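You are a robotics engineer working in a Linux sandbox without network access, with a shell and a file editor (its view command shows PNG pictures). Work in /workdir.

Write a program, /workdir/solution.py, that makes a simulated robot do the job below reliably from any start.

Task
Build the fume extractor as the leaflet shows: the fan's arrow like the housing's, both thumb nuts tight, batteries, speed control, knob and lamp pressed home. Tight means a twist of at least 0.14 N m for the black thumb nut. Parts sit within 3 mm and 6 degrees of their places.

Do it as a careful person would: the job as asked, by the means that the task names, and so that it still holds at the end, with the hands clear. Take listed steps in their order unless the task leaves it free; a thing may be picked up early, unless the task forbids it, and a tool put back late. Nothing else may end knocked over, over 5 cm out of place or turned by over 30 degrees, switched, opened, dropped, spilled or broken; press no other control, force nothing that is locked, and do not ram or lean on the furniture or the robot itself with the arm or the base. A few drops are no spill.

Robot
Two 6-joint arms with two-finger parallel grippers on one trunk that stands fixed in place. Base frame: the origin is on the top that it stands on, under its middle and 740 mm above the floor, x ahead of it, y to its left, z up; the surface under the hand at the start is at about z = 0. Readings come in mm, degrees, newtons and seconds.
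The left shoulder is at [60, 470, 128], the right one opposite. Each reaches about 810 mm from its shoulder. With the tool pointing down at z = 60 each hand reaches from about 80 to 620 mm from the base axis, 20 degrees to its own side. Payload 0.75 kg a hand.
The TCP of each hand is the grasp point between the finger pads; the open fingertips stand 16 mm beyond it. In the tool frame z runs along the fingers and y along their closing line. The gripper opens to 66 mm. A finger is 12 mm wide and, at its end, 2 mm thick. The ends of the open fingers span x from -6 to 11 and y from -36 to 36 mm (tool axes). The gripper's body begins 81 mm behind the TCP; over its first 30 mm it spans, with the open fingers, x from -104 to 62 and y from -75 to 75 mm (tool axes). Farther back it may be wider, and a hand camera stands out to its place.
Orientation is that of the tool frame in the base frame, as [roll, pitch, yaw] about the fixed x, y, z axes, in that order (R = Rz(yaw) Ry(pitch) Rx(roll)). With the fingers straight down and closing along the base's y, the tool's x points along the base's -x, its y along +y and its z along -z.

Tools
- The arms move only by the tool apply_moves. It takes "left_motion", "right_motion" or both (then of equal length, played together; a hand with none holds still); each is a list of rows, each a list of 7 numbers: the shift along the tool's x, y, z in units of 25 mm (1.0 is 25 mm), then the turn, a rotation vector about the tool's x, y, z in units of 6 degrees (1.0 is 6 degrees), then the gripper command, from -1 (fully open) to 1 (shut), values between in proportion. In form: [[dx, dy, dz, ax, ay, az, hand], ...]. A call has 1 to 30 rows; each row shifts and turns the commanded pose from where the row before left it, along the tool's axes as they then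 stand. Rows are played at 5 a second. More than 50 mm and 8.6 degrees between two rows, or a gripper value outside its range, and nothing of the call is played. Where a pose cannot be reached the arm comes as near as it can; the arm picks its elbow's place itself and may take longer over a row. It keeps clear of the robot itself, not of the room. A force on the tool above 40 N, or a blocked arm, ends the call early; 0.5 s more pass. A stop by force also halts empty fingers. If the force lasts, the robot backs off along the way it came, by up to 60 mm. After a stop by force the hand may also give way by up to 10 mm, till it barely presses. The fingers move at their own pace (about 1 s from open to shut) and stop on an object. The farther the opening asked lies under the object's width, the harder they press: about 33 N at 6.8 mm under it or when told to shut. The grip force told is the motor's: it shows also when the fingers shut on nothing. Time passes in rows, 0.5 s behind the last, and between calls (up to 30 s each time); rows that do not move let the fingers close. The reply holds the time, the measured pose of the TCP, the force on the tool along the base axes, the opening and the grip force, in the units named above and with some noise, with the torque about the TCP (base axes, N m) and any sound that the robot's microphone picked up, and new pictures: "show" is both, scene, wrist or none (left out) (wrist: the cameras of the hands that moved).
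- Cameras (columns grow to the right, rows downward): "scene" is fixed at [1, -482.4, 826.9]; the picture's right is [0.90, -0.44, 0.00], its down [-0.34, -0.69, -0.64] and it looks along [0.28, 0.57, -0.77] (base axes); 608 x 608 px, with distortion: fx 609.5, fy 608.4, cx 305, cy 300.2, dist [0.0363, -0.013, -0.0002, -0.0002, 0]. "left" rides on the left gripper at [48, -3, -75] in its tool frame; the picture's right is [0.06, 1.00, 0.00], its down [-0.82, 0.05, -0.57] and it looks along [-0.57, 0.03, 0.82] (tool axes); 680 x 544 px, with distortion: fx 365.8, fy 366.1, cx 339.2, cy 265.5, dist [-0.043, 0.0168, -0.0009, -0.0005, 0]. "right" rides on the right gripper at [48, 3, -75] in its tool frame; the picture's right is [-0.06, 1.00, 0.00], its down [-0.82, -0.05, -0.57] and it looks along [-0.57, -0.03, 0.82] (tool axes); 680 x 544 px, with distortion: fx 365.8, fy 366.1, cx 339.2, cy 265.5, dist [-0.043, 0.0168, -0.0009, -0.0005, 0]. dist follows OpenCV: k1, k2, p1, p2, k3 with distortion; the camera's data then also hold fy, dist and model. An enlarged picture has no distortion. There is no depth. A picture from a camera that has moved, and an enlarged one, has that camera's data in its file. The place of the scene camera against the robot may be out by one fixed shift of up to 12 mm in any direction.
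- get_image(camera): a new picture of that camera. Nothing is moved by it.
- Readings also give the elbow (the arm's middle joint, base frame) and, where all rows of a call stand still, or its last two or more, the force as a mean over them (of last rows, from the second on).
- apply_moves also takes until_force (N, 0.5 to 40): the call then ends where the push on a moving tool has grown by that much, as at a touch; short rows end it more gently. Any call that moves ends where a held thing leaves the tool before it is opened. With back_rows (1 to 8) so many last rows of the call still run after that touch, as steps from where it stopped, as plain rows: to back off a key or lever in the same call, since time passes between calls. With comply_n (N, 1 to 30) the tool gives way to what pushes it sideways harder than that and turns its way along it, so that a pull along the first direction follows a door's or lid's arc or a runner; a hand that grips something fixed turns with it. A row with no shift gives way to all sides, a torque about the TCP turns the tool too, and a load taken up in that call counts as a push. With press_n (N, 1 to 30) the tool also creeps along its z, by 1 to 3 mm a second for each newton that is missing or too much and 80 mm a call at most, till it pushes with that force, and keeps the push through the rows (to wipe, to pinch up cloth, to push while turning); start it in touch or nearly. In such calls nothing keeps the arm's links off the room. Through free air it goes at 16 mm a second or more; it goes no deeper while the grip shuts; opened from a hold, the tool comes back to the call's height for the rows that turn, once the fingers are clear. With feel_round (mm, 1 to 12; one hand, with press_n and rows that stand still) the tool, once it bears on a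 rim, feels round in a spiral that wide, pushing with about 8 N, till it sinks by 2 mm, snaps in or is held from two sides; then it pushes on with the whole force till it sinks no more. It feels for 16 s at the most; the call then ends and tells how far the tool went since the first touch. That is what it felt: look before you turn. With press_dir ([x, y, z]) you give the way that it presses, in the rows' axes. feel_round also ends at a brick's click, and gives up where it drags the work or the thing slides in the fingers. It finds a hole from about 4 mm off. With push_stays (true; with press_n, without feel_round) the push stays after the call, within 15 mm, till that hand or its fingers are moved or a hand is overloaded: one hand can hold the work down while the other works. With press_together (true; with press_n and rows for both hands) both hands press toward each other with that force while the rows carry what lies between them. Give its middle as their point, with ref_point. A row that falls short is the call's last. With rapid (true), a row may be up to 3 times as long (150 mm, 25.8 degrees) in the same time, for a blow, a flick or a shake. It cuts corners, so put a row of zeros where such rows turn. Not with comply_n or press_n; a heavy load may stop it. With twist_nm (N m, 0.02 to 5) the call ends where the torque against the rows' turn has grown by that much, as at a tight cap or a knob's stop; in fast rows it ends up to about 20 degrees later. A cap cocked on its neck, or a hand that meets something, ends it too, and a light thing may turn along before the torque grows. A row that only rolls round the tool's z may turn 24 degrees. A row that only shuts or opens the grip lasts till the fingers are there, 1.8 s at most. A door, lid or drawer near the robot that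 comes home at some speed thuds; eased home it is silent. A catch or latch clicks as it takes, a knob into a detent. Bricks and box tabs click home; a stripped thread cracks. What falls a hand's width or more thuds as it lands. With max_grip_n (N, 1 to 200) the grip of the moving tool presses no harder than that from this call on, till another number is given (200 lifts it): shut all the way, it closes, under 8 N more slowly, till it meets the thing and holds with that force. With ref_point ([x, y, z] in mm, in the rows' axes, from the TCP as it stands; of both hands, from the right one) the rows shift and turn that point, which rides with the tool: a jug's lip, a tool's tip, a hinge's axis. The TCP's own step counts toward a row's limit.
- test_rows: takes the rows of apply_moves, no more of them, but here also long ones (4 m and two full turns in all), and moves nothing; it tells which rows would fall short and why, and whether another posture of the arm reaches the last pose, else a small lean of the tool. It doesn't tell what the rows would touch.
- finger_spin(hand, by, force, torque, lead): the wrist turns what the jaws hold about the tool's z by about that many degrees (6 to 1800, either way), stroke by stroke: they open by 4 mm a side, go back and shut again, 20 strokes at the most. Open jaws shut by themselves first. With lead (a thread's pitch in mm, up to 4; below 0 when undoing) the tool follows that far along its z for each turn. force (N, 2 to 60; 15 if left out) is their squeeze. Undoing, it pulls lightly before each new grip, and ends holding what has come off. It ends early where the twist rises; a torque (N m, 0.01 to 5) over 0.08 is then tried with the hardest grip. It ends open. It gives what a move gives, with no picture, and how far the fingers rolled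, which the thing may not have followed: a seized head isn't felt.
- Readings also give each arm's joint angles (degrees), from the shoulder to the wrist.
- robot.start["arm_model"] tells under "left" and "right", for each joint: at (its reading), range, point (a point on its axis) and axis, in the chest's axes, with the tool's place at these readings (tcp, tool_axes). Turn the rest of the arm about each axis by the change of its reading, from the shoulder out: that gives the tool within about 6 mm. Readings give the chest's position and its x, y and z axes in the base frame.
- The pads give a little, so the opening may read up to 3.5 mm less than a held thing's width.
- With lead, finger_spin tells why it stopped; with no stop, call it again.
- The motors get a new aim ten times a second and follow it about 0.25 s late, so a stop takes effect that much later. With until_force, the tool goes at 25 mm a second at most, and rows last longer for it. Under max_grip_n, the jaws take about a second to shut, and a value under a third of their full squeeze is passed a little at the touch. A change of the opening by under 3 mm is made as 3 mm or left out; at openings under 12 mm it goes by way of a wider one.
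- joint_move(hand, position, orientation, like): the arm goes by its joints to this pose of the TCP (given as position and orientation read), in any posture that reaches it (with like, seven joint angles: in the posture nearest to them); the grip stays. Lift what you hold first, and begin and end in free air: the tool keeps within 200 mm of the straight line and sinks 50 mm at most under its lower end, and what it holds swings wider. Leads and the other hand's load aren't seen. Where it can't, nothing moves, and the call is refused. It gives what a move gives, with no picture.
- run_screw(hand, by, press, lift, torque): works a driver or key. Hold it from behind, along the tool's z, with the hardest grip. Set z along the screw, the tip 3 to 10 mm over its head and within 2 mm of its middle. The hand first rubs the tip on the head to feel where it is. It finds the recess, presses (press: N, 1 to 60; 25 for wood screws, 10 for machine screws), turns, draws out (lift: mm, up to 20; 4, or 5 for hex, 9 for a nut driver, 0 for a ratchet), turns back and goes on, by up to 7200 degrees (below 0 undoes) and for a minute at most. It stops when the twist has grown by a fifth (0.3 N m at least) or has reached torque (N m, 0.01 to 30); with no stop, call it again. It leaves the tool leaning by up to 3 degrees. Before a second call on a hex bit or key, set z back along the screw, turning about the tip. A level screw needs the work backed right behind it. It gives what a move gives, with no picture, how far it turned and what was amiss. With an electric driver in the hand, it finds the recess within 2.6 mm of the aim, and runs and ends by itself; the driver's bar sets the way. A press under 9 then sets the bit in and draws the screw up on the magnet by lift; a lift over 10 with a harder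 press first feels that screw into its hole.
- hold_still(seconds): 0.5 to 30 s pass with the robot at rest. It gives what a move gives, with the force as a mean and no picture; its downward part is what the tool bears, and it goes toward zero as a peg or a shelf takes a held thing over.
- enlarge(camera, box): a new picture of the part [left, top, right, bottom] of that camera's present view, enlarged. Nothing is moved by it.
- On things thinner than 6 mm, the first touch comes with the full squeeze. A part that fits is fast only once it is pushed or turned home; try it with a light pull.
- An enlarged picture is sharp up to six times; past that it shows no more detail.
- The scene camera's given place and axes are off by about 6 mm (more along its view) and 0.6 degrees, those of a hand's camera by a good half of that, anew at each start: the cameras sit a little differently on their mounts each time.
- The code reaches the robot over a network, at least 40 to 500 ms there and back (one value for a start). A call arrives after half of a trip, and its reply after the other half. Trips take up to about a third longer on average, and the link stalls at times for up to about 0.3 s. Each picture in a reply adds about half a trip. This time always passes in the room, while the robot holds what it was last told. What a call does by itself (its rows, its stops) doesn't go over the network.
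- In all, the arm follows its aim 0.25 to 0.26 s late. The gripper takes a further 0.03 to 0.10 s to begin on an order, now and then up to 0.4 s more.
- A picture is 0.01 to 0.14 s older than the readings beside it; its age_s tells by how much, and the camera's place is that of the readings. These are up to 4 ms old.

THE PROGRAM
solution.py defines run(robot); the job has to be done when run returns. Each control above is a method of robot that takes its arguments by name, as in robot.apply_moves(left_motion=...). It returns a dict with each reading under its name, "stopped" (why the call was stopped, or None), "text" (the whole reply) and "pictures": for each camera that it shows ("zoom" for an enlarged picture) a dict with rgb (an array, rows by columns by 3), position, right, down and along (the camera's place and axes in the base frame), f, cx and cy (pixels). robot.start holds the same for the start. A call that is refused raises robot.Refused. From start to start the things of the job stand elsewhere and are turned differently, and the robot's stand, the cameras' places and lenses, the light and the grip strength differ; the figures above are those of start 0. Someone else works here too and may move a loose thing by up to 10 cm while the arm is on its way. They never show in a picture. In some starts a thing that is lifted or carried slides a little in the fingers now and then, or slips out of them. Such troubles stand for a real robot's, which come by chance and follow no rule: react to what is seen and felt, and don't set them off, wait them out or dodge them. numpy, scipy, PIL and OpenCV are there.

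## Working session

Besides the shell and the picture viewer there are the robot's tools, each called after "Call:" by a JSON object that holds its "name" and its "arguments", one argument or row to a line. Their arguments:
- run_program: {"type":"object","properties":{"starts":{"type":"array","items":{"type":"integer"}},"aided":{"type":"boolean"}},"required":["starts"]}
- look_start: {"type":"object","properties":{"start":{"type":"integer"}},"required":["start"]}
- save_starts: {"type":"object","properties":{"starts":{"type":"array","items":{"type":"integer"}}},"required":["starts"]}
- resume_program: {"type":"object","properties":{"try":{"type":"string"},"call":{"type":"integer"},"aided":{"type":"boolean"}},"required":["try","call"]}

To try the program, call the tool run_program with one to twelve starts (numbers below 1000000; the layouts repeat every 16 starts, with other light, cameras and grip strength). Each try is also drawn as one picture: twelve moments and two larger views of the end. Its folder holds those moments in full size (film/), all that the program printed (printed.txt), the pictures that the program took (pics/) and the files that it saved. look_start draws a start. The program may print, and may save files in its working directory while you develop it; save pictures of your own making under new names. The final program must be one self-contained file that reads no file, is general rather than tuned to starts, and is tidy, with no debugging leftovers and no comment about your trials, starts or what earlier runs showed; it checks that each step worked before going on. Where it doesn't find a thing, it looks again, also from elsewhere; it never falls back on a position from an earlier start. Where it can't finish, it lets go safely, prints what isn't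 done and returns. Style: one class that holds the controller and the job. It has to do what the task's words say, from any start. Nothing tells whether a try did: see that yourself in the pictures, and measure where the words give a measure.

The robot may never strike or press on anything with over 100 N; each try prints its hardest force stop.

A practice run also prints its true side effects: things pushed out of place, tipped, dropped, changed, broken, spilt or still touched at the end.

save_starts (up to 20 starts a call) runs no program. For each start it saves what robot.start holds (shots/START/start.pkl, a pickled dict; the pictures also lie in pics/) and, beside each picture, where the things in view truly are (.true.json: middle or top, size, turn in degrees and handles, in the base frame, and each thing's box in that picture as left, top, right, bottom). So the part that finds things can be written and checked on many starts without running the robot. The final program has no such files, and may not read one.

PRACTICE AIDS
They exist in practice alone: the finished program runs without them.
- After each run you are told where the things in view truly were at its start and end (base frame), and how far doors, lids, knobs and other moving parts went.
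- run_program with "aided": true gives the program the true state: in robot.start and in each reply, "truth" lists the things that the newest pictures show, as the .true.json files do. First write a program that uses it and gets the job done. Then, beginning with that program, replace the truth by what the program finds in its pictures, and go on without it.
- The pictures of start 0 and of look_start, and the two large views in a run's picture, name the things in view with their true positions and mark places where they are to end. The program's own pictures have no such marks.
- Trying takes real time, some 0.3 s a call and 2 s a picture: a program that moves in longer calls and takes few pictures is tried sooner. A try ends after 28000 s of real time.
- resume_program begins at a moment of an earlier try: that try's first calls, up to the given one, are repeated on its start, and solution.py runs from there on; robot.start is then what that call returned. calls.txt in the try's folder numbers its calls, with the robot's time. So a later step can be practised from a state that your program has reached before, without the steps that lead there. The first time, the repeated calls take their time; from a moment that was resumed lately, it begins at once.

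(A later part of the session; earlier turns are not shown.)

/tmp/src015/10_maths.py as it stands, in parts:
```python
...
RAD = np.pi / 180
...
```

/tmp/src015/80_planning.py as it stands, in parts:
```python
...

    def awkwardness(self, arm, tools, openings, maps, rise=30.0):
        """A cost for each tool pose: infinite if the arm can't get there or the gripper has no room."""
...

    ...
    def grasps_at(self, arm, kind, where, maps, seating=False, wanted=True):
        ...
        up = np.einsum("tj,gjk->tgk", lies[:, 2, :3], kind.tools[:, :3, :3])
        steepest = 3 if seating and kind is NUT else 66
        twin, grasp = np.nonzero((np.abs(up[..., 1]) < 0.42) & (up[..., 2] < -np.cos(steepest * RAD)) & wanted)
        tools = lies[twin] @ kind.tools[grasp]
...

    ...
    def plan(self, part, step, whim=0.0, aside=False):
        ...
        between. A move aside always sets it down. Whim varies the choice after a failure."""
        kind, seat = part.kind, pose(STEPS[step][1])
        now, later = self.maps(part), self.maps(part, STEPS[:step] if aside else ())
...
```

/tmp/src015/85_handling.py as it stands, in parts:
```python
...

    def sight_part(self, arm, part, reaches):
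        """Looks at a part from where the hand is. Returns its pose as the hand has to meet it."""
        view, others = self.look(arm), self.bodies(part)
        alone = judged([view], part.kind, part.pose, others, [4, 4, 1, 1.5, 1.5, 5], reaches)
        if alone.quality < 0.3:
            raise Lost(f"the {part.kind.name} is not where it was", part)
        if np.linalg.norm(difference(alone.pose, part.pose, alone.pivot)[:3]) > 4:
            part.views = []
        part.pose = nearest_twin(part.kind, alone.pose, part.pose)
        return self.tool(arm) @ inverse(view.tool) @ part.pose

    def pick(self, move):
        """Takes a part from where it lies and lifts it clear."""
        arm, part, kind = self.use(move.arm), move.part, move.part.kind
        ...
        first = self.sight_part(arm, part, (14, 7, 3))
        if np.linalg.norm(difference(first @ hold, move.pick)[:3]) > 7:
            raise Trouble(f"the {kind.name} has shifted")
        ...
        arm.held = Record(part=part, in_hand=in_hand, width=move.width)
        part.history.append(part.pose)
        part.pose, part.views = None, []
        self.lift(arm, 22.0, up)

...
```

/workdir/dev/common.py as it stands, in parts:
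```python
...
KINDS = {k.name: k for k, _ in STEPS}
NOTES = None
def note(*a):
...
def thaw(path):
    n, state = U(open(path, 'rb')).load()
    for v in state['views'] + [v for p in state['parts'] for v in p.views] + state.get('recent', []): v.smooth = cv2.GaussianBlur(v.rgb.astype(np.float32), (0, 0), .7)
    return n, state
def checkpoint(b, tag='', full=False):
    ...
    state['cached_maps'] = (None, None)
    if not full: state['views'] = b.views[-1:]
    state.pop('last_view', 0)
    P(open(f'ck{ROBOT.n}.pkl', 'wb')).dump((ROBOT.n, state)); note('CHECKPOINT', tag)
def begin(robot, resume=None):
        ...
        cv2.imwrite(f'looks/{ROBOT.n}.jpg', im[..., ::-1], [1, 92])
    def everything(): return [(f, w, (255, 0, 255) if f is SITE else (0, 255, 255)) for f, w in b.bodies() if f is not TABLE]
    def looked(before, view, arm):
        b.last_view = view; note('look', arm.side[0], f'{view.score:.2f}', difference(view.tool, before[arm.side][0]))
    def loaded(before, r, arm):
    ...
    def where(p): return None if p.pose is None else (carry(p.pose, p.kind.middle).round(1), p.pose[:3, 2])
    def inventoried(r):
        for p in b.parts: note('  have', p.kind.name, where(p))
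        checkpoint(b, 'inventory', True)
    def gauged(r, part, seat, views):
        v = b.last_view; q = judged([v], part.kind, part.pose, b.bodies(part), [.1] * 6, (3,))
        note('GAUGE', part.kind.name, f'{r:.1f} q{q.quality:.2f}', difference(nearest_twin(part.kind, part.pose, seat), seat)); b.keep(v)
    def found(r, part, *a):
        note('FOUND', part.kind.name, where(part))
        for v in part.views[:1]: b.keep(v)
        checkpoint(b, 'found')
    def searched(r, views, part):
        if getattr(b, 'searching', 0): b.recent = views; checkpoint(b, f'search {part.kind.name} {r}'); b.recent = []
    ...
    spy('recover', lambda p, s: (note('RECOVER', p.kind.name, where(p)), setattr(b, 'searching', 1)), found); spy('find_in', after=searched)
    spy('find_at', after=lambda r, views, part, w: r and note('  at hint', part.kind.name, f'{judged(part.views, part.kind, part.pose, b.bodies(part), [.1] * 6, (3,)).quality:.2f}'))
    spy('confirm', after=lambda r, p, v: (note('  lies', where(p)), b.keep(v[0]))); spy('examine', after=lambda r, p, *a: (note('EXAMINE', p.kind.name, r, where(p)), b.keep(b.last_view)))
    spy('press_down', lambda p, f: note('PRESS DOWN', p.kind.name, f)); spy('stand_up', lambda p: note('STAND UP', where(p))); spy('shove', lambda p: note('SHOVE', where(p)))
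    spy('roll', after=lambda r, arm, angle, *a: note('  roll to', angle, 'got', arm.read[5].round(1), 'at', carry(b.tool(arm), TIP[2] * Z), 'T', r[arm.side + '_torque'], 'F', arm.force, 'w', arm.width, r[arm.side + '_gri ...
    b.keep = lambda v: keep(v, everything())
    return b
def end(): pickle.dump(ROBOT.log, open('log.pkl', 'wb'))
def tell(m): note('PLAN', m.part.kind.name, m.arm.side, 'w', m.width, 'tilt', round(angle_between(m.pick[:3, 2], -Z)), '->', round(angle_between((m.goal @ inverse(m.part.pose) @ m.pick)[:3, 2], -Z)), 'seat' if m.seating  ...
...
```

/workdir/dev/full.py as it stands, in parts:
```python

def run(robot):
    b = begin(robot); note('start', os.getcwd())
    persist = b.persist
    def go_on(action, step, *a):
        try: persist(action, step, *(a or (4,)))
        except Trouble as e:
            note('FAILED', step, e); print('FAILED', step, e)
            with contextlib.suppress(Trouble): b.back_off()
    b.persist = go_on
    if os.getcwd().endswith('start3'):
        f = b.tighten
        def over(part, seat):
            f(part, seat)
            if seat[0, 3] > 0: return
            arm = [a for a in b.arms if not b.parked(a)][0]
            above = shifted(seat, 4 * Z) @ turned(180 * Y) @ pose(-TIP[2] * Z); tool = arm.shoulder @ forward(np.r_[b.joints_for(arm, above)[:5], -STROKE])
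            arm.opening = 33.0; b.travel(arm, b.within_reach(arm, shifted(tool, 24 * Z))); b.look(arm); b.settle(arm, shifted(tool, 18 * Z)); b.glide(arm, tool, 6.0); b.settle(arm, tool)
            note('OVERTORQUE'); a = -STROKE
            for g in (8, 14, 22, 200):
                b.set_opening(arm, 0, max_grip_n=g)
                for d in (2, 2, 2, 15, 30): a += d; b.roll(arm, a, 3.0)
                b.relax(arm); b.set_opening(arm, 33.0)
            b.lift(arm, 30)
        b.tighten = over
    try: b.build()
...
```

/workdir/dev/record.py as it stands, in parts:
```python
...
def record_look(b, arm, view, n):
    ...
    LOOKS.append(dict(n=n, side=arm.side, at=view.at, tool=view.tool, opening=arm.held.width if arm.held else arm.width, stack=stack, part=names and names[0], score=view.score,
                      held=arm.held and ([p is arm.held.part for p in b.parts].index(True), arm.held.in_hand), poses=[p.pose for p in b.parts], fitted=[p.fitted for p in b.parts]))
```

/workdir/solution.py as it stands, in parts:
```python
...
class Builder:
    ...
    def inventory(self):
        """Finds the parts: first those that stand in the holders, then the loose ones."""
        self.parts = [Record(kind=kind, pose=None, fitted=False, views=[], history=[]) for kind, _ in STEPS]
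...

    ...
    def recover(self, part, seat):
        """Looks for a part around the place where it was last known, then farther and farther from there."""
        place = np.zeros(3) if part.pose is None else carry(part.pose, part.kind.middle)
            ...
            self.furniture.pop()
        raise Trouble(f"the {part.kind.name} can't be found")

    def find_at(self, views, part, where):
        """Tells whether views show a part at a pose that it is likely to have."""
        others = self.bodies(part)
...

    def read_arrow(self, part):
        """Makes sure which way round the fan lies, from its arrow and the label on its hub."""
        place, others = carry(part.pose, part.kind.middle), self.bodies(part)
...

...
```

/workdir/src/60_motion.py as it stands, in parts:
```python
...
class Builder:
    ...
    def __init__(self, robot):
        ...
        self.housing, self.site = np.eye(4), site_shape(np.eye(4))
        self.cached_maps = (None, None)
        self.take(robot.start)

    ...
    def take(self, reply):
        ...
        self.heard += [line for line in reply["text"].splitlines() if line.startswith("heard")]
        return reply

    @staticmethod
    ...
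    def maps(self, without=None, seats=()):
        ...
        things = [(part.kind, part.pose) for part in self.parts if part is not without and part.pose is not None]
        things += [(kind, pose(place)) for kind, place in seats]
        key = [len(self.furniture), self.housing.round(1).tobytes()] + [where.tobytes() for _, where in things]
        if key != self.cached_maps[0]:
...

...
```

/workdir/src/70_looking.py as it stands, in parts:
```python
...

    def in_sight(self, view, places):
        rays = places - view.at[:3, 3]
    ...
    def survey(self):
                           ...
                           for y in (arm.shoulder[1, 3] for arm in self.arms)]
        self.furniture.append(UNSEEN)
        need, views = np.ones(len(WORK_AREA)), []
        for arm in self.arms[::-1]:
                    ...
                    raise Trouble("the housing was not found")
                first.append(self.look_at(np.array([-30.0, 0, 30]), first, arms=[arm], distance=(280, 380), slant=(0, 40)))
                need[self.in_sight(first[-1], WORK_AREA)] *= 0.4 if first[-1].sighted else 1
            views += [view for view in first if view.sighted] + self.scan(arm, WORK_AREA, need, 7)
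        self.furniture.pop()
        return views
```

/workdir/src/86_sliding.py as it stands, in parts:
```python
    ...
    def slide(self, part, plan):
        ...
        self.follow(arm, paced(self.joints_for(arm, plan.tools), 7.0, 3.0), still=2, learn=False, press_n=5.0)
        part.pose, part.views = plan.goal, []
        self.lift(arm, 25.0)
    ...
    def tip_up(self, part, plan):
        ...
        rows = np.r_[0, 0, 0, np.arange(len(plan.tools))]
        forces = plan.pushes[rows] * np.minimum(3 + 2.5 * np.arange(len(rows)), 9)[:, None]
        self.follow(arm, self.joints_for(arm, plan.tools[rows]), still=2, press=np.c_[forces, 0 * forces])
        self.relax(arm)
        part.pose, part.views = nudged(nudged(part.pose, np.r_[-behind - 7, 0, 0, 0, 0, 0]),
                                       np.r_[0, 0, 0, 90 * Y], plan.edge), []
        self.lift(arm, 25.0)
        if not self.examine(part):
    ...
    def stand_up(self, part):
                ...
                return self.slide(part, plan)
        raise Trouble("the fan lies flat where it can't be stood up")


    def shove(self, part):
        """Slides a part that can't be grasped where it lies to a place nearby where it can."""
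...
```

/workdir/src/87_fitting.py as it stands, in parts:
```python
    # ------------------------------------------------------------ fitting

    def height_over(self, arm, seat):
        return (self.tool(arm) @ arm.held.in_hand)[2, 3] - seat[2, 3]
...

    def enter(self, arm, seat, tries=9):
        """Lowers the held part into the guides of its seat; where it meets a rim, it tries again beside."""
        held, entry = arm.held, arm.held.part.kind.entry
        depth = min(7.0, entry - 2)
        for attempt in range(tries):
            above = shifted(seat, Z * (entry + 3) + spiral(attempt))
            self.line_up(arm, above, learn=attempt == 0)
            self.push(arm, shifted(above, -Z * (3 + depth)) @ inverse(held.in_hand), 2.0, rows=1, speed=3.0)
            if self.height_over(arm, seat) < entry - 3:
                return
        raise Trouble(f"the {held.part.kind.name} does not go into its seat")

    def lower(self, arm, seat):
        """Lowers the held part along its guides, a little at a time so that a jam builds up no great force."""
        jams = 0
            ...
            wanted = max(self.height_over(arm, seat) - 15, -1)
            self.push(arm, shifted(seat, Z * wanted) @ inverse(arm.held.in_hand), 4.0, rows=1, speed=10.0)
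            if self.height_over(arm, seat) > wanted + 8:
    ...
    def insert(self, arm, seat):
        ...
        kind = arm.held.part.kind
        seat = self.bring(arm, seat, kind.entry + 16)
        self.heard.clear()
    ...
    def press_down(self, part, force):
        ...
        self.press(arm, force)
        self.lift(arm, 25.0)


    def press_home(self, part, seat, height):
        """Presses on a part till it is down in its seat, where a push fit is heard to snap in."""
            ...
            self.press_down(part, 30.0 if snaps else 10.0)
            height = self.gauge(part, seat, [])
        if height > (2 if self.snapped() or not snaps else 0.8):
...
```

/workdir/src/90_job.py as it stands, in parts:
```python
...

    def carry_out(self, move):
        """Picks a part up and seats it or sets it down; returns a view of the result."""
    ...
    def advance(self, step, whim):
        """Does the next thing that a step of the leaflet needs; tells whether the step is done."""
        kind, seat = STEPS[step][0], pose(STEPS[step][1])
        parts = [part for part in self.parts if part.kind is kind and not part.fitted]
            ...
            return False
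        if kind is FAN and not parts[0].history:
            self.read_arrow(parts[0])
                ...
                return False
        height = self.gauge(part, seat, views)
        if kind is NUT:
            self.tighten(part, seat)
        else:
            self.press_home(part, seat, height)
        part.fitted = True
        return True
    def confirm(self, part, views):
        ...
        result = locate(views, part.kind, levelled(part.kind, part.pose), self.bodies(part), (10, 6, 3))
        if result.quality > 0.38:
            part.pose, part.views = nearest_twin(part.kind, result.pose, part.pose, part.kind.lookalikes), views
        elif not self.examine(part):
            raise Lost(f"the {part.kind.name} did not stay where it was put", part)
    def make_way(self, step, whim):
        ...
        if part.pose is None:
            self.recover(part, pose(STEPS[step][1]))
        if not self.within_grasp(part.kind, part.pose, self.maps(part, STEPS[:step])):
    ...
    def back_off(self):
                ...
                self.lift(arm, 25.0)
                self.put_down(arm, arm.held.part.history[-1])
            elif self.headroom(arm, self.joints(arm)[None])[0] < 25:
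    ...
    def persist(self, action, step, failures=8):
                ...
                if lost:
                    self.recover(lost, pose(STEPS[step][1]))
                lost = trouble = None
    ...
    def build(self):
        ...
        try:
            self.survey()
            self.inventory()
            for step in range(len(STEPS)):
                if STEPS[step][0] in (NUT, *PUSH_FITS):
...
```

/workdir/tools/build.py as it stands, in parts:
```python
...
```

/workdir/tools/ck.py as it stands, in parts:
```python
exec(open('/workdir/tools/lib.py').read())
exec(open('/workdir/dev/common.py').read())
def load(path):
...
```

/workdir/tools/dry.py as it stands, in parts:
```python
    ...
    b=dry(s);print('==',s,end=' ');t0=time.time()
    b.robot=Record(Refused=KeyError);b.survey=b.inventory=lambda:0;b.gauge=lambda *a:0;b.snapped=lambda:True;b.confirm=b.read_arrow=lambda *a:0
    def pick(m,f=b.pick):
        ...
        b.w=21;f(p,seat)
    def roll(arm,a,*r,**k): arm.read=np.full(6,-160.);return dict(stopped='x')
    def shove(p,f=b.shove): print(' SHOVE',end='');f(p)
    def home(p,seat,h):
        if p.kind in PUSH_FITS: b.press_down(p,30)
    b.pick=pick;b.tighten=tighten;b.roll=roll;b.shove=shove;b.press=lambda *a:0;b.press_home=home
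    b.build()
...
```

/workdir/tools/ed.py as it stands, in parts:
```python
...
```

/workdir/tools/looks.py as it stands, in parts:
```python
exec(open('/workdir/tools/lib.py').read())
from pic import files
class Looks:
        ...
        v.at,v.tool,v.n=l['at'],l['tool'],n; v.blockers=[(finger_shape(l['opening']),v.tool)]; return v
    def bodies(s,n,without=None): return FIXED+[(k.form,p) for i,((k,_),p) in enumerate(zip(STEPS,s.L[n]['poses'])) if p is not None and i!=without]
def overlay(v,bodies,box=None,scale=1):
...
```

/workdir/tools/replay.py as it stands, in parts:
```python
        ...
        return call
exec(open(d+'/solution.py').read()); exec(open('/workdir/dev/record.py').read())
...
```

View /workdir/pics/m.png

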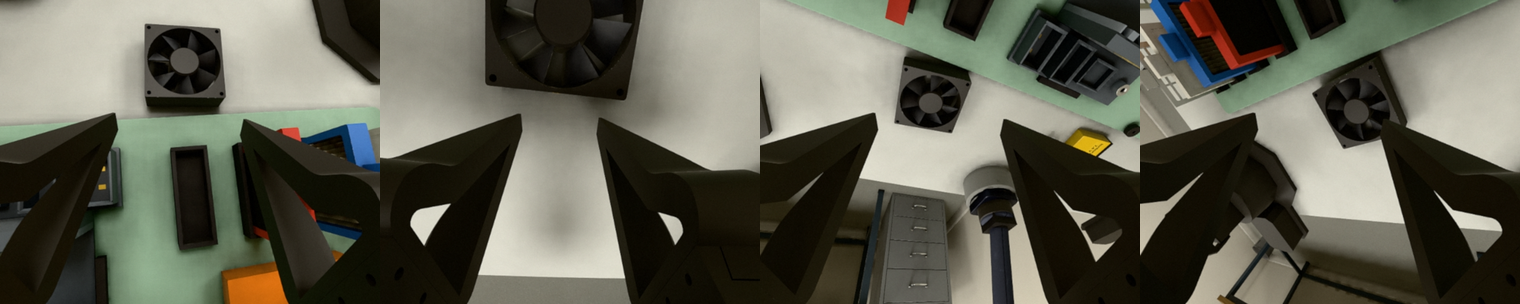

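```bash
cd /workdir; cat > src/75_inventory.py <<'E'

    # ------------------------------------------------------------ keeping track of the parts

    def inventory(self, views):
        """Finds the parts: first those that stand in the holders, then the loose ones."""
        self.parts = [Record(kind=kind, pose=None, fitted=False, origin=None) for kind, _ in STEPS]
        for kind, (x, y, _) in zip((FAN, CARBON, PLEATED, FLEECE, GRILLE, GRILLE), HOLDERS):
            next(part for part in self.parts if part.kind is kind and part.pose is None).pose = pose((x, y, HOLDER_FLOOR))
        for part in [part for part in self.parts if part.pose is not None]:
            self.find_at(views, part, part.pose)
        order = [LID, PLEATED, CARBON, BATTERY, LAMP, KNOB, FAN, FLEECE, CONTROL, GRILLE, NUT]
        for part in sorted(self.parts, key=lambda part: order.index(part.kind)):
            if part.pose is None:
                self.find_in(views, part, [self.ground], 0.5)

    def find_in(self, views, part, floors, certain=1.0):
        """Searches views for a part; a find that is not certain has to be borne out by a closer look."""
        others = self.bodies(part)
        results = [result for floor in floors for result in search(views, part.kind, others, floor)]
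        for result in sorted(results, key=lambda result: -result.quality)[:3]:
            part.pose = result.pose
            with contextlib.suppress(Trouble):
                if result.quality > certain or result.quality > 0.15 and self.examine(part):
                    return True
        part.pose = None
        return False

    def relocate(self, views, part):
        """Measures a loose part's pose from views of about where it is; tells whether it is there."""
        kind, others = part.kind, self.bodies(part)
        place, starts = carry(part.pose, kind.middle), [part.pose]
        level = max(carry(part.pose, kind.form.corners)[:, 2].min(), 0)
        for view in views:
            view.novel = ~explained(view, others)
            starts += guesses(view, kind, place, level if level > BOARD.top + 5 else None, 2)
        result = max((locate(views, kind, start, others, (12, 6, 3)) for start in starts), key=lambda r: r.quality)
        found = result.quality > 0.42 or result.belief > 0.62
        if found:
            part.pose = nearest_twin(kind, result.pose, part.pose, kind.lookalikes)
        return found

    def examine(self, part):
        place, views = carry(part.pose, part.kind.middle), []
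        for _ in range(2):
            views.append(self.look_at(place, views, part, distance=np.add((130, 200), part.kind.radius), slant=(0, 35)))
        return self.relocate(views, part)

    def recover(self, part, seat):
        """Looks for a part around the place where it was last known, then farther and farther from there."""
        place = np.zeros(3) if part.pose is None else carry(part.pose, part.kind.middle)
        hints = [where for where in (seat, shifted(seat, 5 * Z), part.origin) if where is not None]
        part.pose, views = None, []
        tops = heights_at(self.maps(), 3 * (part.kind.radius > 50), SEARCH_GRID)
        floors = [self.ground, np.where(tops > self.ground + 4, tops, np.nan)]
        for radius in (110, 110, 250, 900, 900):
            need = 1.0 * (np.linalg.norm((WORK_AREA - place)[:, :2], axis=1) < radius)
            for arm in sorted(self.arms, key=lambda arm: np.linalg.norm(arm.shoulder[:3, 3] - place)):
                fresh = self.scan(arm, need, 3 if radius < 200 else 6)
                views = views[-12:] + fresh
                if fresh and (any(self.find_at(views, part, hint) for hint in hints) or self.find_in(views, part, floors)):
                    return
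        raise Trouble(f"the {part.kind.name} can't be found")

    def find_at(self, views, part, where):
        """Tells whether views show a part at a pose that it is likely to have."""
        others = self.bodies(part)
        views = views_of(views, part.kind, carry(where, part.kind.middle) + 0.3 * part.kind.size * Z, others, 3)
        result = judged(views, part.kind, where, others, [1, 1, 1, 1, 1, 1], (4, 3)) if views else None
        part.pose = result.pose if result and (result.quality > 0.3 or result.belief > 0.5) else None
        return part.pose is not None

    def read_arrow(self, part, views=()):
        """Makes sure which way round the fan lies, from its arrow and the label on its hub."""
        place, others, views = carry(part.pose, part.kind.middle), self.bodies(part), list(views)
        for _ in range(6):
            if views:
                part.pose, lead = arrow_turn(views, part.kind, part.pose, others)
                if lead > 40:
                    return
            views.append(self.look_at(place, views, part, distance=(170, 260), slant=(20, 55)))
E
cat > /tmp/e.py <<'E'
import sys;sys.path.insert(0,'/workdir/tools')
from ed import *
f='src/70_looking.py'
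method(f,'scan','''
    def scan(self, arm, need, count):
        """Looks from where most of the work area that needs a look is in sight; returns the views."""
        views, fingers = [], finger_shape(OPEN + 6)
        with self.keeping_high():
            for _ in range(count):
                arm.opening = OPEN
                options = self.outlooks(arm, count=700)[:90]
                gains = np.array([need @ self.in_sight(Record(**{**vars(arm.lens), "at": tool @ arm.mount,
                                                                 "blockers": [(fingers, tool)]}))
                                  for tool in arm.shoulder @ forward(options)])
                if gains.max(initial=0) < 14:
                    break
                self.travel(self.use(arm), options[(gains / (6 + self.effort(arm, options))).argmax()])
                views.append(self.look(arm))
                need[self.in_sight(views[-1])] *= 0.25
        return views

    @contextlib.contextmanager
    def keeping_high(self):
        """Keeps the hands above anything that may stand in the work area unseen."""
        self.furniture.append(UNSEEN)
        try:
            yield
        finally:
            self.furniture.pop()
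''')
method(f,'in_sight','''
    def in_sight(self, view):
        rays = WORK_AREA - view.at[:3, 3]
        seen = (np.linalg.norm(rays, axis=1) < 430) & (unit(rays)[:, 2] < -0.7)
        seen[seen] = unhidden(view, WORK_AREA[seen], self.bodies(), 25)
        return seen
''')
sub(f,"        self.furniture.append(UNSEEN)\n        need,","        free = heights_at(height_maps(self.furniture), 1, SEARCH_GRID) == 0\n        self.ground = np.where(free, ground_level(SEARCH_GRID), np.nan)\n        need,")
sub(f,'''                first.append(self.look_at(np.array([-30.0, 0, 30]), first, arms=[arm], distance=(280, 380), slant=(0, 40)))
                need[self.in_sight(first[-1], WORK_AREA)]''','''                with self.keeping_high():
                    first.append(self.look_at(np.array([-30.0, 0, 30]), first, arms=[arm], distance=(280, 380),
                                              slant=(0, 40)))
                need[self.in_sight(first[-1])]''')
sub(f,"self.scan(arm, WORK_AREA, need, 7)\n        self.furniture.pop()\n","self.scan(arm, need, 7)\n")
sub('src/60_motion.py',"        self.cached_maps = (None, None)","        self.ground, self.cached_maps = None, (None, None)")
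sub('src/60_motion.py',"things += [(kind, pose(place)) for kind, place in seats]","things += [(kind, self.housing @ pose(place)) for kind, place in seats]")
sub('src/60_motion.py',"[where.tobytes() for _, where in things]","[where.round(2).tobytes() for _, where in things]")
sub('src/80_planning.py',"kind, seat = part.kind, pose(STEPS[step][1])","kind, seat = part.kind, self.seat(step)")
sub('src/80_planning.py','''        steepest = 3 if seating and kind is NUT else 66
''','')
sub('src/80_planning.py',"np.cos(steepest * RAD)","np.cos(66 * RAD)")
sub('src/80_planning.py',"    def awkwardness(","    def seat(self, step):\n        return self.housing @ pose(STEPS[step][1])\n\n    def awkwardness(")
f='src/85_handling.py'
method(f,'sight_part','''
    def sight_part(self, arm, part, reaches):
        """Looks at a part from where the hand is. Returns its pose as the hand has to meet it."""
        view = self.look(arm)
        result = judged([view], part.kind, part.pose, self.bodies(part), [4, 4, 1, 1.5, 1.5, 5], reaches)
        if result.belief > 0.5:
            part.pose = nearest_twin(part.kind, result.pose, part.pose)
        elif not self.relocate([view], part):
            if result.belief < 0.38:
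                raise Lost(f"the {part.kind.name} is not where it was", part)
            part.pose = nearest_twin(part.kind, result.pose, part.pose)
        return self.tool(arm) @ inverse(view.tool) @ part.pose
''')
sub(f,'''        if np.linalg.norm(difference(first @ hold, move.pick)[:3]) > 7:''','''        if np.abs(difference(first @ hold, move.pick)).max() > 9:''')
sub(f,'''        part.history.append(part.pose)
        part.pose, part.views = None, []
''','''        part.origin, part.pose = part.pose, None
''')
f='src/86_sliding.py'
sub(f,"part.pose, part.views = plan.goal, []","part.pose = plan.goal")
sub(f,'''        part.pose, part.views = nudged(nudged(part.pose, np.r_[-behind - 7, 0, 0, 0, 0, 0]),
                                       np.r_[0, 0, 0, 90 * Y], plan.edge), []
''','''        part.pose = nudged(shifted(part.pose, -X * (behind + 7)), np.r_[0, 0, 0, 90 * Y], plan.edge)
''')
sub(f,"np.minimum(3 + 2.5 * np.arange(len(rows)), 9)","np.minimum(4 + 3 * np.arange(len(rows)), 13)")
sub(f,"stood up\")\n\n\n","stood up\")\n\n")
f='src/87_fitting.py'
sub(f,"    # ------------------------------------------------------------ fitting","\n    # ------------------------------------------------------------ fitting\n    # Seats are given in the housing's frame here, since each look may find the housing shifted.")
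method(f,'line_up','''
    def line_up(self, arm, seat, learn=True):
        """Brings the held part to a pose as exactly as the arm can."""
        held = arm.held
        self.glide(arm, self.housing @ seat @ inverse(held.in_hand), 8.0, learn=learn)
        self.sight_load(arm)
        place = nearest_twin(held.part.kind, self.housing @ seat, self.tool(arm) @ held.in_hand)
        self.settle(arm, place @ inverse(held.in_hand), place[:3, 3], within=0.55, tries=6)
''')
method(f,'enter','''
    def enter(self, arm, seat, tries=9):
        """Lowers the held part into the guides of its seat; where it meets a rim, it tries again beside."""
        held, kind = arm.held, arm.held.part.kind
        for attempt in range(tries):
            above = shifted(seat, Z * (kind.entry + 3) + spiral(attempt))
            self.line_up(arm, above, learn=attempt == 0)
            self.push(arm, self.housing @ shifted(above, -10 * Z) @ inverse(held.in_hand), 2.0, rows=1, speed=3.0)
            if kind.round:
                self.sight_load(arm)
            if self.height_over(arm, seat) < kind.entry - (4.5 if kind is NUT else 3):
                return
        raise Trouble(f"the {kind.name} does not go into its seat")
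''')
sub(f,"self.push(arm, shifted(seat, Z * wanted) @","self.push(arm, self.housing @ shifted(seat, Z * wanted) @")
sub(f,"seat = self.bring(arm, seat, kind.entry + 16)","seat = inverse(self.housing) @ self.bring(arm, seat, kind.entry + 16)")
method(f,'gauge','''
    def gauge(self, part, step, views):
        """Measures from the side how high a part stands over its seat."""
        kind = part.kind
        for _ in range(4):
            seat, others = nearest_twin(kind, self.seat(step), part.pose), self.bodies(part)
            heights = {0, 4, 8, round(np.clip(part.pose[2, 3] - seat[2, 3], 0, None) / 4) * 4}
            results = [judged(views, kind, shifted(seat, Z * height), others, [0.5, 0.5, 3, 1, 1, 1])
                       for height in heights if views]
            best = max((result for result in results if result.pose[2, 3] > seat[2, 3] - 2.5),
                       key=lambda result: result.belief, default=None)
            if best and best.belief > (0.33 if kind is FAN else 0.42) and best.information[2, 2] > 30:
                part.pose = best.pose
                return best.pose[2, 3] - seat[2, 3]
            views = views[-1:] + [self.look_at(carry(seat, kind.form.high * Z), views, part,
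                                               distance=(150, 230), slant=(22, 48))]
        raise Lost(f"the {kind.name} is not in its seat", part)
''')
sub(f,"        self.lift(arm, 25.0)\n\n\n    def press_home(self, part, seat, height)","        self.lift(arm, 25.0)\n\n    def press_home(self, part, step, height)")
sub(f,"height = self.gauge(part, seat, [])","height = self.gauge(part, step, [])")
method(f,'tighten','''
    def stroke(self, arm, axis, end, pace=8.3, **options):
        """Rolls the hand about a nut's axis, which passes through the middle of the pads; tells whether it met a twist."""
        start = turn_vector(inverse(axis) @ self.tool(arm))[2]
        angles = np.linspace(start, end, 2 + int(abs(end - start) / pace))[1:]
        path = self.joints_for(arm, np.array([axis @ turned(Z * angle) @ pose(-NUT_GRIP) for angle in angles]))
        return self.follow(arm, path, learn=False, **options)["stopped"] is not None

    def tighten(self, part, step):
        """Turns a nut down its stud stroke by stroke, till a fresh grip finds it tight from the start."""
        upright = pose((0, 0, 5.0), turn(180 * Y))
        tools = np.array([[self.seat(step) @ upright @ spin @ pose(-NUT_GRIP)] for spin in spins(30)])
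        plan = self.easiest(tools, 36.0, self.maps(part))
        if not plan:
            raise Trouble("there is no room to turn the thumb nut")
        arm, stopped, tight = self.use(plan.arm), False, False
        upright = upright @ turned(-Z * self.joints_for(arm, self.seat(step) @ upright @ pose(-NUT_GRIP))[5])
        first = upright @ turned(-STROKE * Z) @ pose(-NUT_GRIP)
        arm.opening = 38.0
        self.travel(arm, self.within_reach(arm, shifted(self.seat(step) @ first, 24 * Z)))
        self.look(arm)
        axis, tool = self.seat(step) @ upright, self.seat(step) @ first
        self.settle(arm, shifted(tool, 18 * Z), within=1.2, tries=3)
        self.glide(arm, tool, 6.0)
        for _ in range(16):
            self.settle(arm, tool, axis[:3, 3], within=1.1, tries=3)
            self.set_opening(arm, 0, max_grip_n=TURNING_GRIP)
            if abs(arm.width - 20.5) > 2.5:
                raise Lost("the thumb nut is not on its stud", part)
            bearing = np.tile(np.r_[-3 * Z, 0, 0, 0], (30, 1))
            if stopped:
                stopped = tight = self.stroke(arm, axis, 30 - STROKE, 2.0, press=bearing, twist_nm=TWIST + 0.03)
            else:
                stopped = self.stroke(arm, axis, STROKE, press=bearing, twist_nm=TWIST)
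            self.set_opening(arm, 38.0, max_grip_n=200)
            if tight or self.stroke(arm, axis, -STROKE, twist_nm=TWIST):
                break
        self.lift(arm, 30.0)
        if not tight or self.gauge(part, step, []) > 1.5:
            raise Trouble("the thumb nut is not tight")
''')
f='src/90_job.py'
sub(f,"kind, seat = STEPS[step][0], pose(STEPS[step][1])","kind, seat = STEPS[step][0], self.seat(step)")
sub(f,"if kind is FAN and not parts[0].history:","if kind is FAN:")
sub(f,'''        height = self.gauge(part, seat, views)
        if kind is NUT:
            self.tighten(part, seat)
        else:
            self.press_home(part, seat, height)
''','''        height = self.gauge(part, step, views)
        if kind is FAN:
            self.read_arrow(part, views)
            if not self.in_guides(part, seat):
                raise Trouble("the fan's arrow points the wrong way")
        if kind is NUT:
            self.tighten(part, step)
        else:
            self.press_home(part, step, height)
''')
sub(f,'''        if result.quality > 0.38:
            part.pose, part.views = nearest_twin(part.kind, result.pose, part.pose, part.kind.lookalikes), views
''','''        if result.belief > 0.55:
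            part.pose = nearest_twin(part.kind, result.pose, part.pose, part.kind.lookalikes)
''')
sub(f,"self.recover(part, pose(STEPS[step][1]))","self.recover(part, self.seat(step))")
sub(f,"self.recover(lost, pose(STEPS[step][1]))","self.recover(lost, self.seat(step))")
sub(f,"arm.held.part.history[-1]","arm.held.part.origin")
sub(f,"            self.survey()\n            self.inventory()\n","            self.inventory(self.survey())\n")
# ---- dev
f='dev/common.py'
sub(f,"    for v in state['views'] + [v for p in state['parts'] for v in p.views] + state.get('recent', []): v.smooth","    for v in state.get('recent', []): v.smooth")
sub(f,"    if not full: state['views'] = b.views[-1:]\n","")
sub(f,"(255, 0, 255) if f is SITE else","(255, 0, 255) if f is b.site else")
sub(f,"f'{view.score:.2f}', difference(view.tool, before[arm.side][0]))","f'{view.score:.2f}', difference(view.tool, before[arm.side][0]), 'H', difference(b.housing, np.eye(4))[[0, 1, 5]]); record_look(b, arm, view, ROBOT.n)")
sub(f,"def inventoried(r):","def inventoried(r, views):")
sub(f,"checkpoint(b, 'inventory', True)","b.recent = views; checkpoint(b, 'inventory'); b.recent = []")
sub(f,"def gauged(r, part, seat, views):\n        v = b.last_view;","def gauged(r, part, step, views):\n        v = b.last_view; seat = b.seat(step);")
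sub(f,"q{q.quality:.2f}","q{q.belief:.2f}")
sub(f,"        for v in part.views[:1]: b.keep(v)\n","        b.keep(b.last_view)\n")
sub(f,"def searched(r, views, part):","def searched(r, views, part, *a):")
sub(f,"note('  at hint', part.kind.name, f'{judged(part.views, part.kind, part.pose, b.bodies(part), [.1] * 6, (3,)).quality:.2f}'))","note('  at hint', part.kind.name))")
s=open('/workdir/'+f).read()
a=s.index("    spy('roll'");b=s.index("    b.keep = lambda")
s=s[:a]+'''    spy('stroke', after=lambda r, arm, axis, end, *a: note('  stroke to', end, r, 'got', arm.read[5].round(1), 'off', carry(b.tool(arm), NUT_GRIP) - axis[:3, 3], 'T', ROBOT.last[arm.side + '_torque'], 'F', arm.force, 'w', arm.width, ROBOT.last[arm.side + '_gripper_force']))
'''+s[b:]
s=s.replace("def end(): pickle.dump(ROBOT.log, open('log.pkl', 'wb'))","def end(): pickle.dump(ROBOT.log, open('log.pkl', 'wb')); pickle.dump(LOOKS, open('looks.pkl', 'wb')); note('cpu', round(time.process_time()), 'MB', __import__('resource').getrusage(0).ru_maxrss // 1024)")
s=s.replace("            return r\n        return call","            if s.clock > LIMIT: raise SystemExit\n            return r\n        return call").replace("NOTES = None","NOTES = None; LIMIT = 2600")
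s+=open('/workdir/dev/record.py').read().replace("fitted=[p.fitted for p in b.parts]","fitted=[p.fitted for p in b.parts], housing=b.housing")
open('/workdir/'+f,'w').write(s)
sub('tools/looks.py',"return FIXED+[","return [(site_shape(s.L[n].get('housing',np.eye(4))),np.eye(4)),FIXED[1]]+[")
open('/workdir/dev/full.py','w').write('''
def run(robot):
    b = begin(robot); note('start', os.getcwd())
    try: b.build()
    except SystemExit: note('FAILED time'); print('FAILED time')
    except Exception: note('CRASH', traceback.format_exc()); raise
    finally: note('END'); end()
''')
open('/workdir/dev/expC.py','w').write('''
def run(robot):
    global TURNING_GRIP
    b = begin(robot); note('start', os.getcwd()); s = int(os.getcwd().split('start')[-1])
    if s % 2: TURNING_GRIP = 200
    try:
        b.inventory(b.survey())
        for step in (7, 8):
            with contextlib.suppress(Trouble): b.persist(b.make_way, step, 3)
        for step in (6, 7, 8): b.persist(b.advance, step, 3)
        arm = [a for a in b.arms if not b.parked(a)][0]
        upright = pose((0, 0, 5.0), turn(180 * Y)); seat = b.seat(8)
        upright = upright @ turned(-Z * b.joints_for(arm, seat @ upright @ pose(-NUT_GRIP))[5]); axis = seat @ upright; tool = axis @ turned(-STROKE * Z) @ pose(-NUT_GRIP)
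        arm.opening = 38.0; b.travel(arm, b.within_reach(arm, shifted(tool, 24 * Z))); b.look(arm); b.settle(arm, shifted(tool, 18 * Z)); b.glide(arm, tool, 6.0); b.settle(arm, tool)
        note('OVERTORQUE'); a = -STROKE
        for d in (4, 4, 4): a += d; b.stroke(arm, axis, a, 2.0)
        for g in (14, 26, 200):
            b.set_opening(arm, 0, max_grip_n=g)
            for d in (2, 2, 4, 12): a += d; b.stroke(arm, axis, a, 2.0)
            b.set_opening(arm, 38.0); b.settle(arm, axis @ turned(a * Z) @ pose(-NUT_GRIP))
        b.lift(arm, 30); b.withdraw()
    except Exception: note('CRASH', traceback.format_exc()); raise
    finally: note('END'); end()
''')
E
python3 /tmp/e.py; grep -n "\.views\|history\|SITE\|FIXED" src/*; cat > /tmp/q.py <<'E'
exec(open('/workdir/tools/looks.py').read())
import collections
P=collections.defaultdict(list);N=collections.defaultdict(list)
for run in sys.argv[1:]:
    K=Looks(run);ns=sorted(K.L)
    for n,m in zip(ns,ns[1:]):
        l=K.L[n]; st=l['stack']
        if n>{'015_start3':560,'015_start14':540}.get(run,330) : continue
        what='sight' if 'sight_part' in st else 'gauge' if 'gauge' in st or 'carry_out' in st[:2] else None
        v=None
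        if what:
            i=l['part']
            if 'carry_out' in st[:2]: i=K.L[ns[ns.index(n)-1]]['held']; i=i and i[0]
            if i is None or i==[] : continue
            kind=STEPS[i][0]; w=K.L[m]['poses'][i]; w=l['poses'][i] if w is None else w
            if w is None: continue
            v=K.view(n); o=K.bodies(n,i); r=judged([v],kind,w,o,[2,2,1,1,1,2],(6,3)); P[kind.name,what].append(r.belief)
        if n>25 and ('scan' in st or what=='gauge'):
            v=v or K.view(n)
            for i,(kind,place) in enumerate(STEPS):
                if all(p is None or np.linalg.norm(p[:3,3]-place)>12 for p in l['poses']) and unhidden(v,np.array([place])+[0,0,kind.form.high[2]],K.bodies(n),30)[0]:
                    r=max((judged([v],kind,shifted(pose(place),h*Z),K.bodies(n),[.5,.5,3,1,1,1]) for h in (0,4,8)),key=lambda r:r.belief); N[kind.name].append(r.belief)
for k,v in sorted(P.items()): print(k,len(v),np.sort(v)[:5],np.median(v).round(2))
for k,v in sorted(N.items()): print('absent',k,len(v),np.sort(v)[-4:])
E
python3 /tmp/q.py 015_start1 015_start3 015_start4 015_start14
```

```text
('carbon filter', 'gauge') 4 [0.88 0.89 0.91 0.91] 0.9
('carbon filter', 'sight') 8 [0.83 0.84 0.85 0.85 0.87] 0.86
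('fan', 'gauge') 5 [0.36 0.47 0.51 0.58 0.83] 0.51
('fan', 'sight') 8 [0.74 0.74 0.77 0.78 0.81] 0.79
('fleece filter', 'gauge') 4 [0.86 0.89 0.9  0.93] 0.89
('fleece filter', 'sight') 8 [0.81 0.82 0.84 0.84 0.85] 0.85
('grille', 'gauge') 15 [0.58 0.74 0.78 0.8  0.82] 0.85
('grille', 'sight') 16 [0.75 0.76 0.76 0.77 0.78] 0.82
('lid', 'gauge') 4 [0.75 0.78 0.78 0.79] 0.78
('lid', 'sight') 8 [0.76 0.76 0.77 0.79 0.79] 0.79
('pleated filter', 'gauge') 4 [0.86 0.86 0.86 0.88] 0.86
('pleated filter', 'sight') 8 [0.82 0.84 0.84 0.85 0.87] 0.86
('thumb nut', 'gauge') 30 [0.07 0.11 0.11 0.14 0.18] 0.83
('thumb nut', 'sight') 22 [0.4  0.48 0.76 0.77 0.78] 0.83
absent battery 81 [0.52 0.57 0.63 0.69]
absent carbon filter 19 [0.17 0.22 0.24 0.25]
absent fan 14 [0.35 0.36 0.36 0.48]
absent fleece filter 15 [0.1  0.13 0.16 0.21]
absent grille 53 [0.28 0.45 0.48 0.82]
absent knob 30 [0.14 0.15 0.15 0.17]
absent lamp 24 [0.11 0.12 0.15 0.17]
absent lid 31 [0.17 0.18 0.18 0.2 ]
absent pleated filter 17 [0.14 0.28 0.28 0.3 ]
absent speed control 30 [0.42 0.43 0.45 0.46]
absent thumb nut 69 [0.7  0.81 0.87 0.87]
```

```bash
cd /workdir; python3 - <<'E'
s=open('/tmp/q.py').read()
s=s.replace("; N[kind.name].append(r.belief)","""; N[kind.name].append(r.belief)
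                    if r.belief>.42 and sum(x>.42 for x in N[kind.name])<6: c,sh=agreement(v,kind.form,r.pose,K.bodies(n)); ims.append(crop(v,kind.form,r.pose,200,1.4,K.bodies(n))); cv2.putText(ims[-1],f'{run[9:]}:{n} s{r.score:.2f} c{c:.2f}',(2,12),0,.45,(0,255,0),1); cv2.putText(ims[-1],f'sh{sh:.2f} n{r.count:.0f} h{r.pose[2,3]-place[2]:.1f}',(2,26),0,.45,(0,255,0),1)""").replace("import collections","import collections;ims=[]")+"mont(ims,7)"
open('/tmp/q2.py','w').write(s)
E
python3 /tmp/q2.py 015_start1 015_start3 015_start4 015_start14 >/dev/null
```

```text
(no output)
```

View /workdir/pics/m.png

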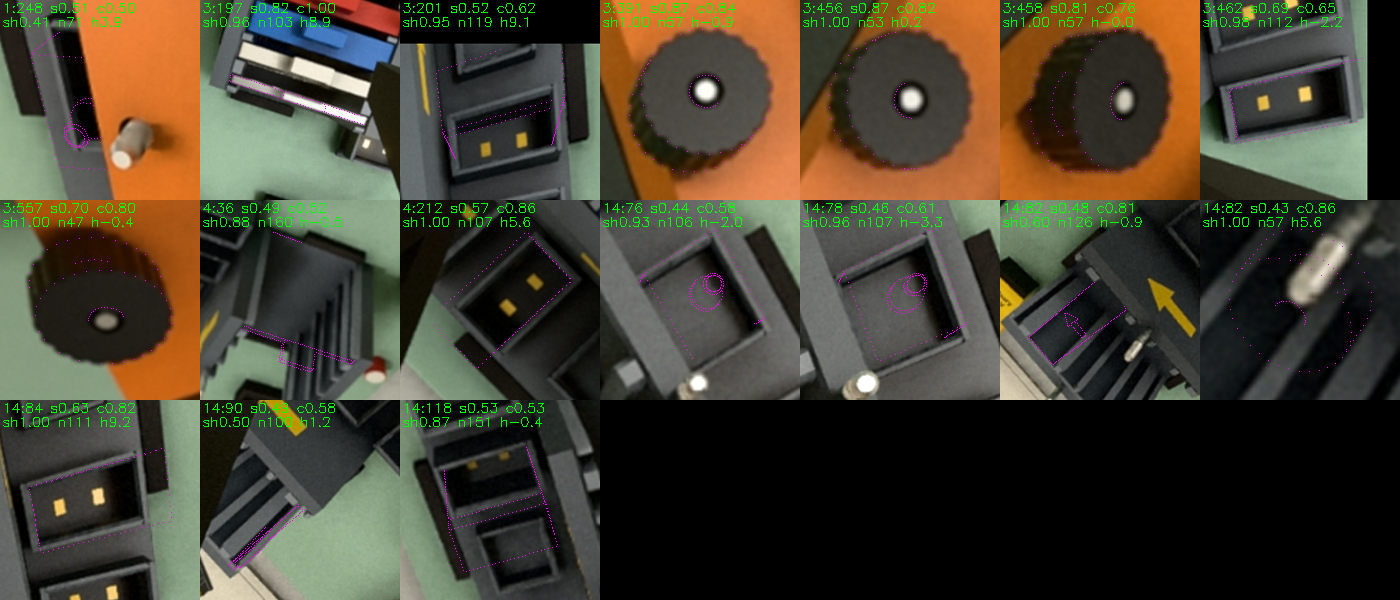

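```bash
cd /workdir; cat > /tmp/e.py <<'E'
import sys;sys.path.insert(0,'/workdir/tools')
from ed import *
f='src/75_inventory.py'
sub(f,"(4, 3)) if views else None","(4, 3)) if len(views) > 1 else None")
sub(f,"result.belief > 0.5)","result.belief > 0.55)")
sub(f,'''                if lead > 40:
                    return
            views.append(self.look_at(place, views, part, distance=(170, 260), slant=(20, 55)))
''','''                if lead > 40:
                    return
            views.append(self.look_at(place, views, part, distance=(170, 260), slant=(20, 55)))
        raise Lost("the fan's arrow can't be seen", part)
''')
sub('src/87_fitting.py',"(0.33 if kind is FAN else 0.42)","(0.33 if kind is FAN else 0.5)")
sub('tools/dry.py',"b.survey=b.inventory=lambda:0","b.survey=b.inventory=lambda *a:0")
sub('tools/dry.py',"    def roll(arm,a,*r,**k): arm.read=np.full(6,-160.);return dict(stopped='x')\n","    def stroke(arm,axis,end,*r,f=b.stroke,**k): f(arm,axis,end,*r,**k);return end>-100\n")
sub('tools/dry.py',"b.roll=roll","b.stroke=stroke")
E
python3 /tmp/e.py; cat tools/plantest.py | head -24
```

```text
exec(open('/workdir/tools/findtest.py').read().split("if __name__")[0])
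def builder(s):
    views,arms=load(s);b=Builder.__new__(Builder);b.random=np.random.default_rng(0);b.arms=arms;b.views=views;b.cached_maps=(None,None);b.parts=[]
    site=inverse(arms[0].shoulder@inverse(arms[0].base))
    stands = [(inverse(site)[:3, 3], 60, 700)] + [(arm.shoulder[:3, 3], 110, 190) for arm in arms]
    b.furniture = [lathe([(radius, 0), (radius, top)], "black", *place[:2]) for place, radius, top in stands]
    b.furniture += [box(205 + 15 * i, 400, -330, 330, 0, 30 * (i + 1), "white") for i in range(10)]+[box(-100, 200, -640, BOARD.y0 - 30, 0, 90, "blue")]
    f=f'/tmp/parts{s}.pkl'
    if not os.path.exists(f):
        b.examine=lambda part:True;b.inventory();b.read_arrow=None
        p=b.parts[0];p.pose=arrow_turn(p.views,FAN,p.pose,b.bodies(p))[0]
        pickle.dump([p.pose for p in b.parts],open(f,'wb'))
    b.parts=[Record(kind=k,pose=p,fitted=False,views=[],history=[]) for (k,_),p in zip(STEPS,pickle.load(open(f,'rb')))]
    return b
if __name__=='__main__':
  for s in map(int,sys.argv[1:]):
    b=builder(s);print('==',s,end=' ');t0=time.time()
    tl=lambda t:round(angle_between(t[:3,2],-Z))
    def say(m): print(f' {m.arm.side[0]}w{m.width:.0f} {tl(m.pick)}>{tl(m.goal@m.grasp)}',end='');m.part.pose=m.goal
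    for step,(kind,seat) in enumerate(STEPS):
        for i,p in enumerate(b.parts):
            if step in (0,6) and i>6 and p.pose is not None and not b.within_grasp(p,b.maps(p,STEPS[:i])):
                m=b.plan(p,i,aside=True);print('ASIDE',p.kind.name,carry(p.pose,p.kind.middle).round(),end='');m and say(m);print(' |',end=' ')
        ps=[p for p in b.parts if p.kind is kind and not p.fitted and p.pose is not None]
```

```bash
cd /workdir; cat > tools/plantest.py <<'E'
exec(open('/workdir/tools/findtest.py').read().split("if __name__")[0])
def builder(s,fresh=False):
    views,arms=load(s);b=Builder.__new__(Builder);b.random=np.random.default_rng(0);b.arms=arms;b.cached_maps=(None,None);b.parts=[]
    b.housing=np.eye(4);b.site=SITE
    site=inverse(arms[0].shoulder@inverse(arms[0].base))
    stands = [(inverse(site)[:3, 3], 60, 700)] + [(arm.shoulder[:3, 3], 110, 190) for arm in arms]
    b.furniture = [lathe([(radius, 0), (radius, top)], "black", *place[:2]) for place, radius, top in stands]
    b.furniture += [box(205 + 15 * i, 400, -330, 330, 0, 30 * (i + 1), "white") for i in range(10)]+[box(-100, 200, -640, BOARD.y0 - 30, 0, 90, "blue")]
    b.ground=np.where(heights_at(height_maps(b.furniture), 1, SEARCH_GRID) == 0, ground_level(SEARCH_GRID), np.nan)
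    f=f'/tmp/parts{s}.pkl'
    if fresh or not os.path.exists(f):
        b.examine=lambda part:print('[ex',part.kind.name,end='] ') or True;b.inventory(views)
        p=b.parts[0]
        if p.pose is not None: p.pose=arrow_turn(views_of(views,FAN,carry(p.pose,FAN.middle),b.bodies(p),3),FAN,p.pose,b.bodies(p))[0]
        pickle.dump([p.pose for p in b.parts],open(f,'wb'))
    b.parts=[Record(kind=k,pose=p,fitted=False,origin=None) for (k,_),p in zip(STEPS,pickle.load(open(f,'rb')))]
    return b
if __name__=='__main__':
  for s in map(int,sys.argv[1:]):
    t0=time.time();print(s,end=': ');b=builder(s,True);T=truth(s)
    for p in b.parts:
        if p.pose is None: print('MISSING',p.kind.name,end=' ');continue
        m=carry(p.pose,p.kind.middle);d,tl=min([(np.linalg.norm(m-c),t['tilt']) for k,c,t in T if k is p.kind]+[(999,0)])
        tilt=angle_between(p.pose[:3,2],Z)
        if d<999 and (d>2 or abs(tilt-tl)>5) and p.kind not in (FAN,GRILLE) or 2<d<999 and p.kind is FAN: print(f'{p.kind.name} d{d:.1f} t{tilt:.0f}/{tl}',end=' ')
    print(round(time.time()-t0),'s')
E
sed -i "s/split(\"if __name__=='__main__':\\\\n  for s\")/split(\"if __name__\"+\"=='__main__':\")/" tools/dry.py; head -1 tools/dry.py
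python3 tools/plantest.py 0 2 4 5 6 8 > /tmp/o1 2>&1 & python3 tools/plantest.py 9 10 11 12 14 15 > /tmp/o2 2>&1; wait; cat /tmp/o1 /tmp/o2
```

```text
exec(open('/workdir/tools/plantest.py').read().split("if __name__"+"=='__main__':")[0])
0: Traceback (most recent call last):
  File "/workdir/tools/plantest.py", line 20, in <module>
    t0=time.time();print(s,end=': ');b=builder(s,True);T=truth(s)
                                       ~~~~~~~^^^^^^^^
  File "/workdir/tools/plantest.py", line 3, in builder
    views,arms=load(s);b=Builder.__new__(Builder);b.random=np.random.default_rng(0);b.arms=arms;b.cached_maps=(None,None);b.parts=[]
               ~~~~^^^
  File "<string>", line 5, in load
IndexError: list index out of range
9: [ex fan] 30 s
10: [ex knob] 33 s
11: [ex fan] thumb nut d2.4 t163/47 42 s
12: [ex thumb nut] thumb nut d161.4 t98/0 49 s
14: [ex knob] 40 s
15: [ex knob] [ex fan] 47 s
```

```bash
cd /workdir; python3 - <<'E'
import sys;sys.path.insert(0,'/workdir/tools')
from ed import *
sub('src/75_inventory.py','''                if result.quality > certain or result.quality > 0.15 and self.examine(part):
                    return True''','''                if (result.quality > certain and (part.kind is not NUT or part.pose[2, 2] > 0.99)
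                        or result.quality > 0.15 and self.examine(part)):
                    return True''')
E
python3 tools/plantest.py 2 4 5 6 8 > /tmp/o1 2>&1 & python3 tools/dry.py 9 10 11 14 15 > /tmp/o2 2>&1; wait; cat /tmp/o1 /tmp/o2; python3 tools/build.py dev/common.py dev/expC.py
```

```text
2: [ex fan] carbon filter d2.2 t0/0 48 s
4: [ex thumb nut] thumb nut d451.3 t90/0 62 s
5: 57 s
6: speed control d3.4 t93/101 59 s
8: [ex lamp] 31 s
== 9  fan:l25 19>19| flee:l22 0>0| plea:l22 0>0| carb:l22 8>8| gril:l22 0>0| gril:l22 15>15| lid:l14 8>7| thum:r21 11>11| thum:r21 0>0| batt:r38 0>0 batt:r38 38>52 batt:l20 7>7| batt:l38 15>15 batt:l38 38>52| spee:r30 43>48 spee:l6 7>8| lamp:r14 23>63| knob:r20 11>11|The fume extractor is built.
51 s 584 sim
== 10  fan:l25 23>22 fan:l25 7>7| flee:l22 0>0| plea:l22 0>0| carb:l22 0>0| gril:l22 1>0| gril:l22 14>15| lid:l14 0>0| thum:r21 11>11| thum:r21 2>3| batt:r38 33>52 batt:r20 8>7| batt:r38 2>0 batt:l38 38>52| spee:r30 4>4 spee:r6 56>34| lamp:r18 39>48| knob:l20 4>4|The fume extractor is built.
43 s 566 sim
== 11  fan:l25 7>7| flee:l22 0>0| plea:l22 1>0| carb:l22 8>7| gril:l22 0>0| gril:l22 15>15| lid:l14 7>8| thum:r21 11>11| thum:r21 18>60 thum:r21 45>45| batt:r38 30>60 batt:r20 7>8| batt:l38 15>15 batt:l38 37>53| spee:r30 8>8 spee:r6 52>37| lamp:r18 41>45| knob:r20 4>4|The fume extractor is built.
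50 s 579 sim
== 14  fan:l25 19>19| flee:l22 0>0| plea:l22 0>0| carb:l22 7>7| gril:l22 1>0| gril:l22 15>15| lid:l14 0>0| thum:l21 12>12| thum:r21 3>3| batt:r38 38>53 batt:r20 7>7| batt:r38 0>0 batt:l38 37>53| spee:r30 4>4 spee:r30 48>42| lamp:r18 22>64| knob:r20 4>4|The fume extractor is built.
41 s 556 sim
== 15  fan:r25 18>18| flee:l22 8>7| plea:l22 15>15| carb:l22 15>15| gril:l22 8>8| gril:l22 30>30| lid:l14 15>15| thum:r21 3>3| thum:r21 0>0| batt:r38 0>0 batt:r38 37>53 batt:r20 8>8| batt:r38 8>8 batt:l38 38>52| spee:r30 45>45| lamp:r18 34>52| knob:r20 4>4|The fume extractor is built.
45 s 534 sim
```

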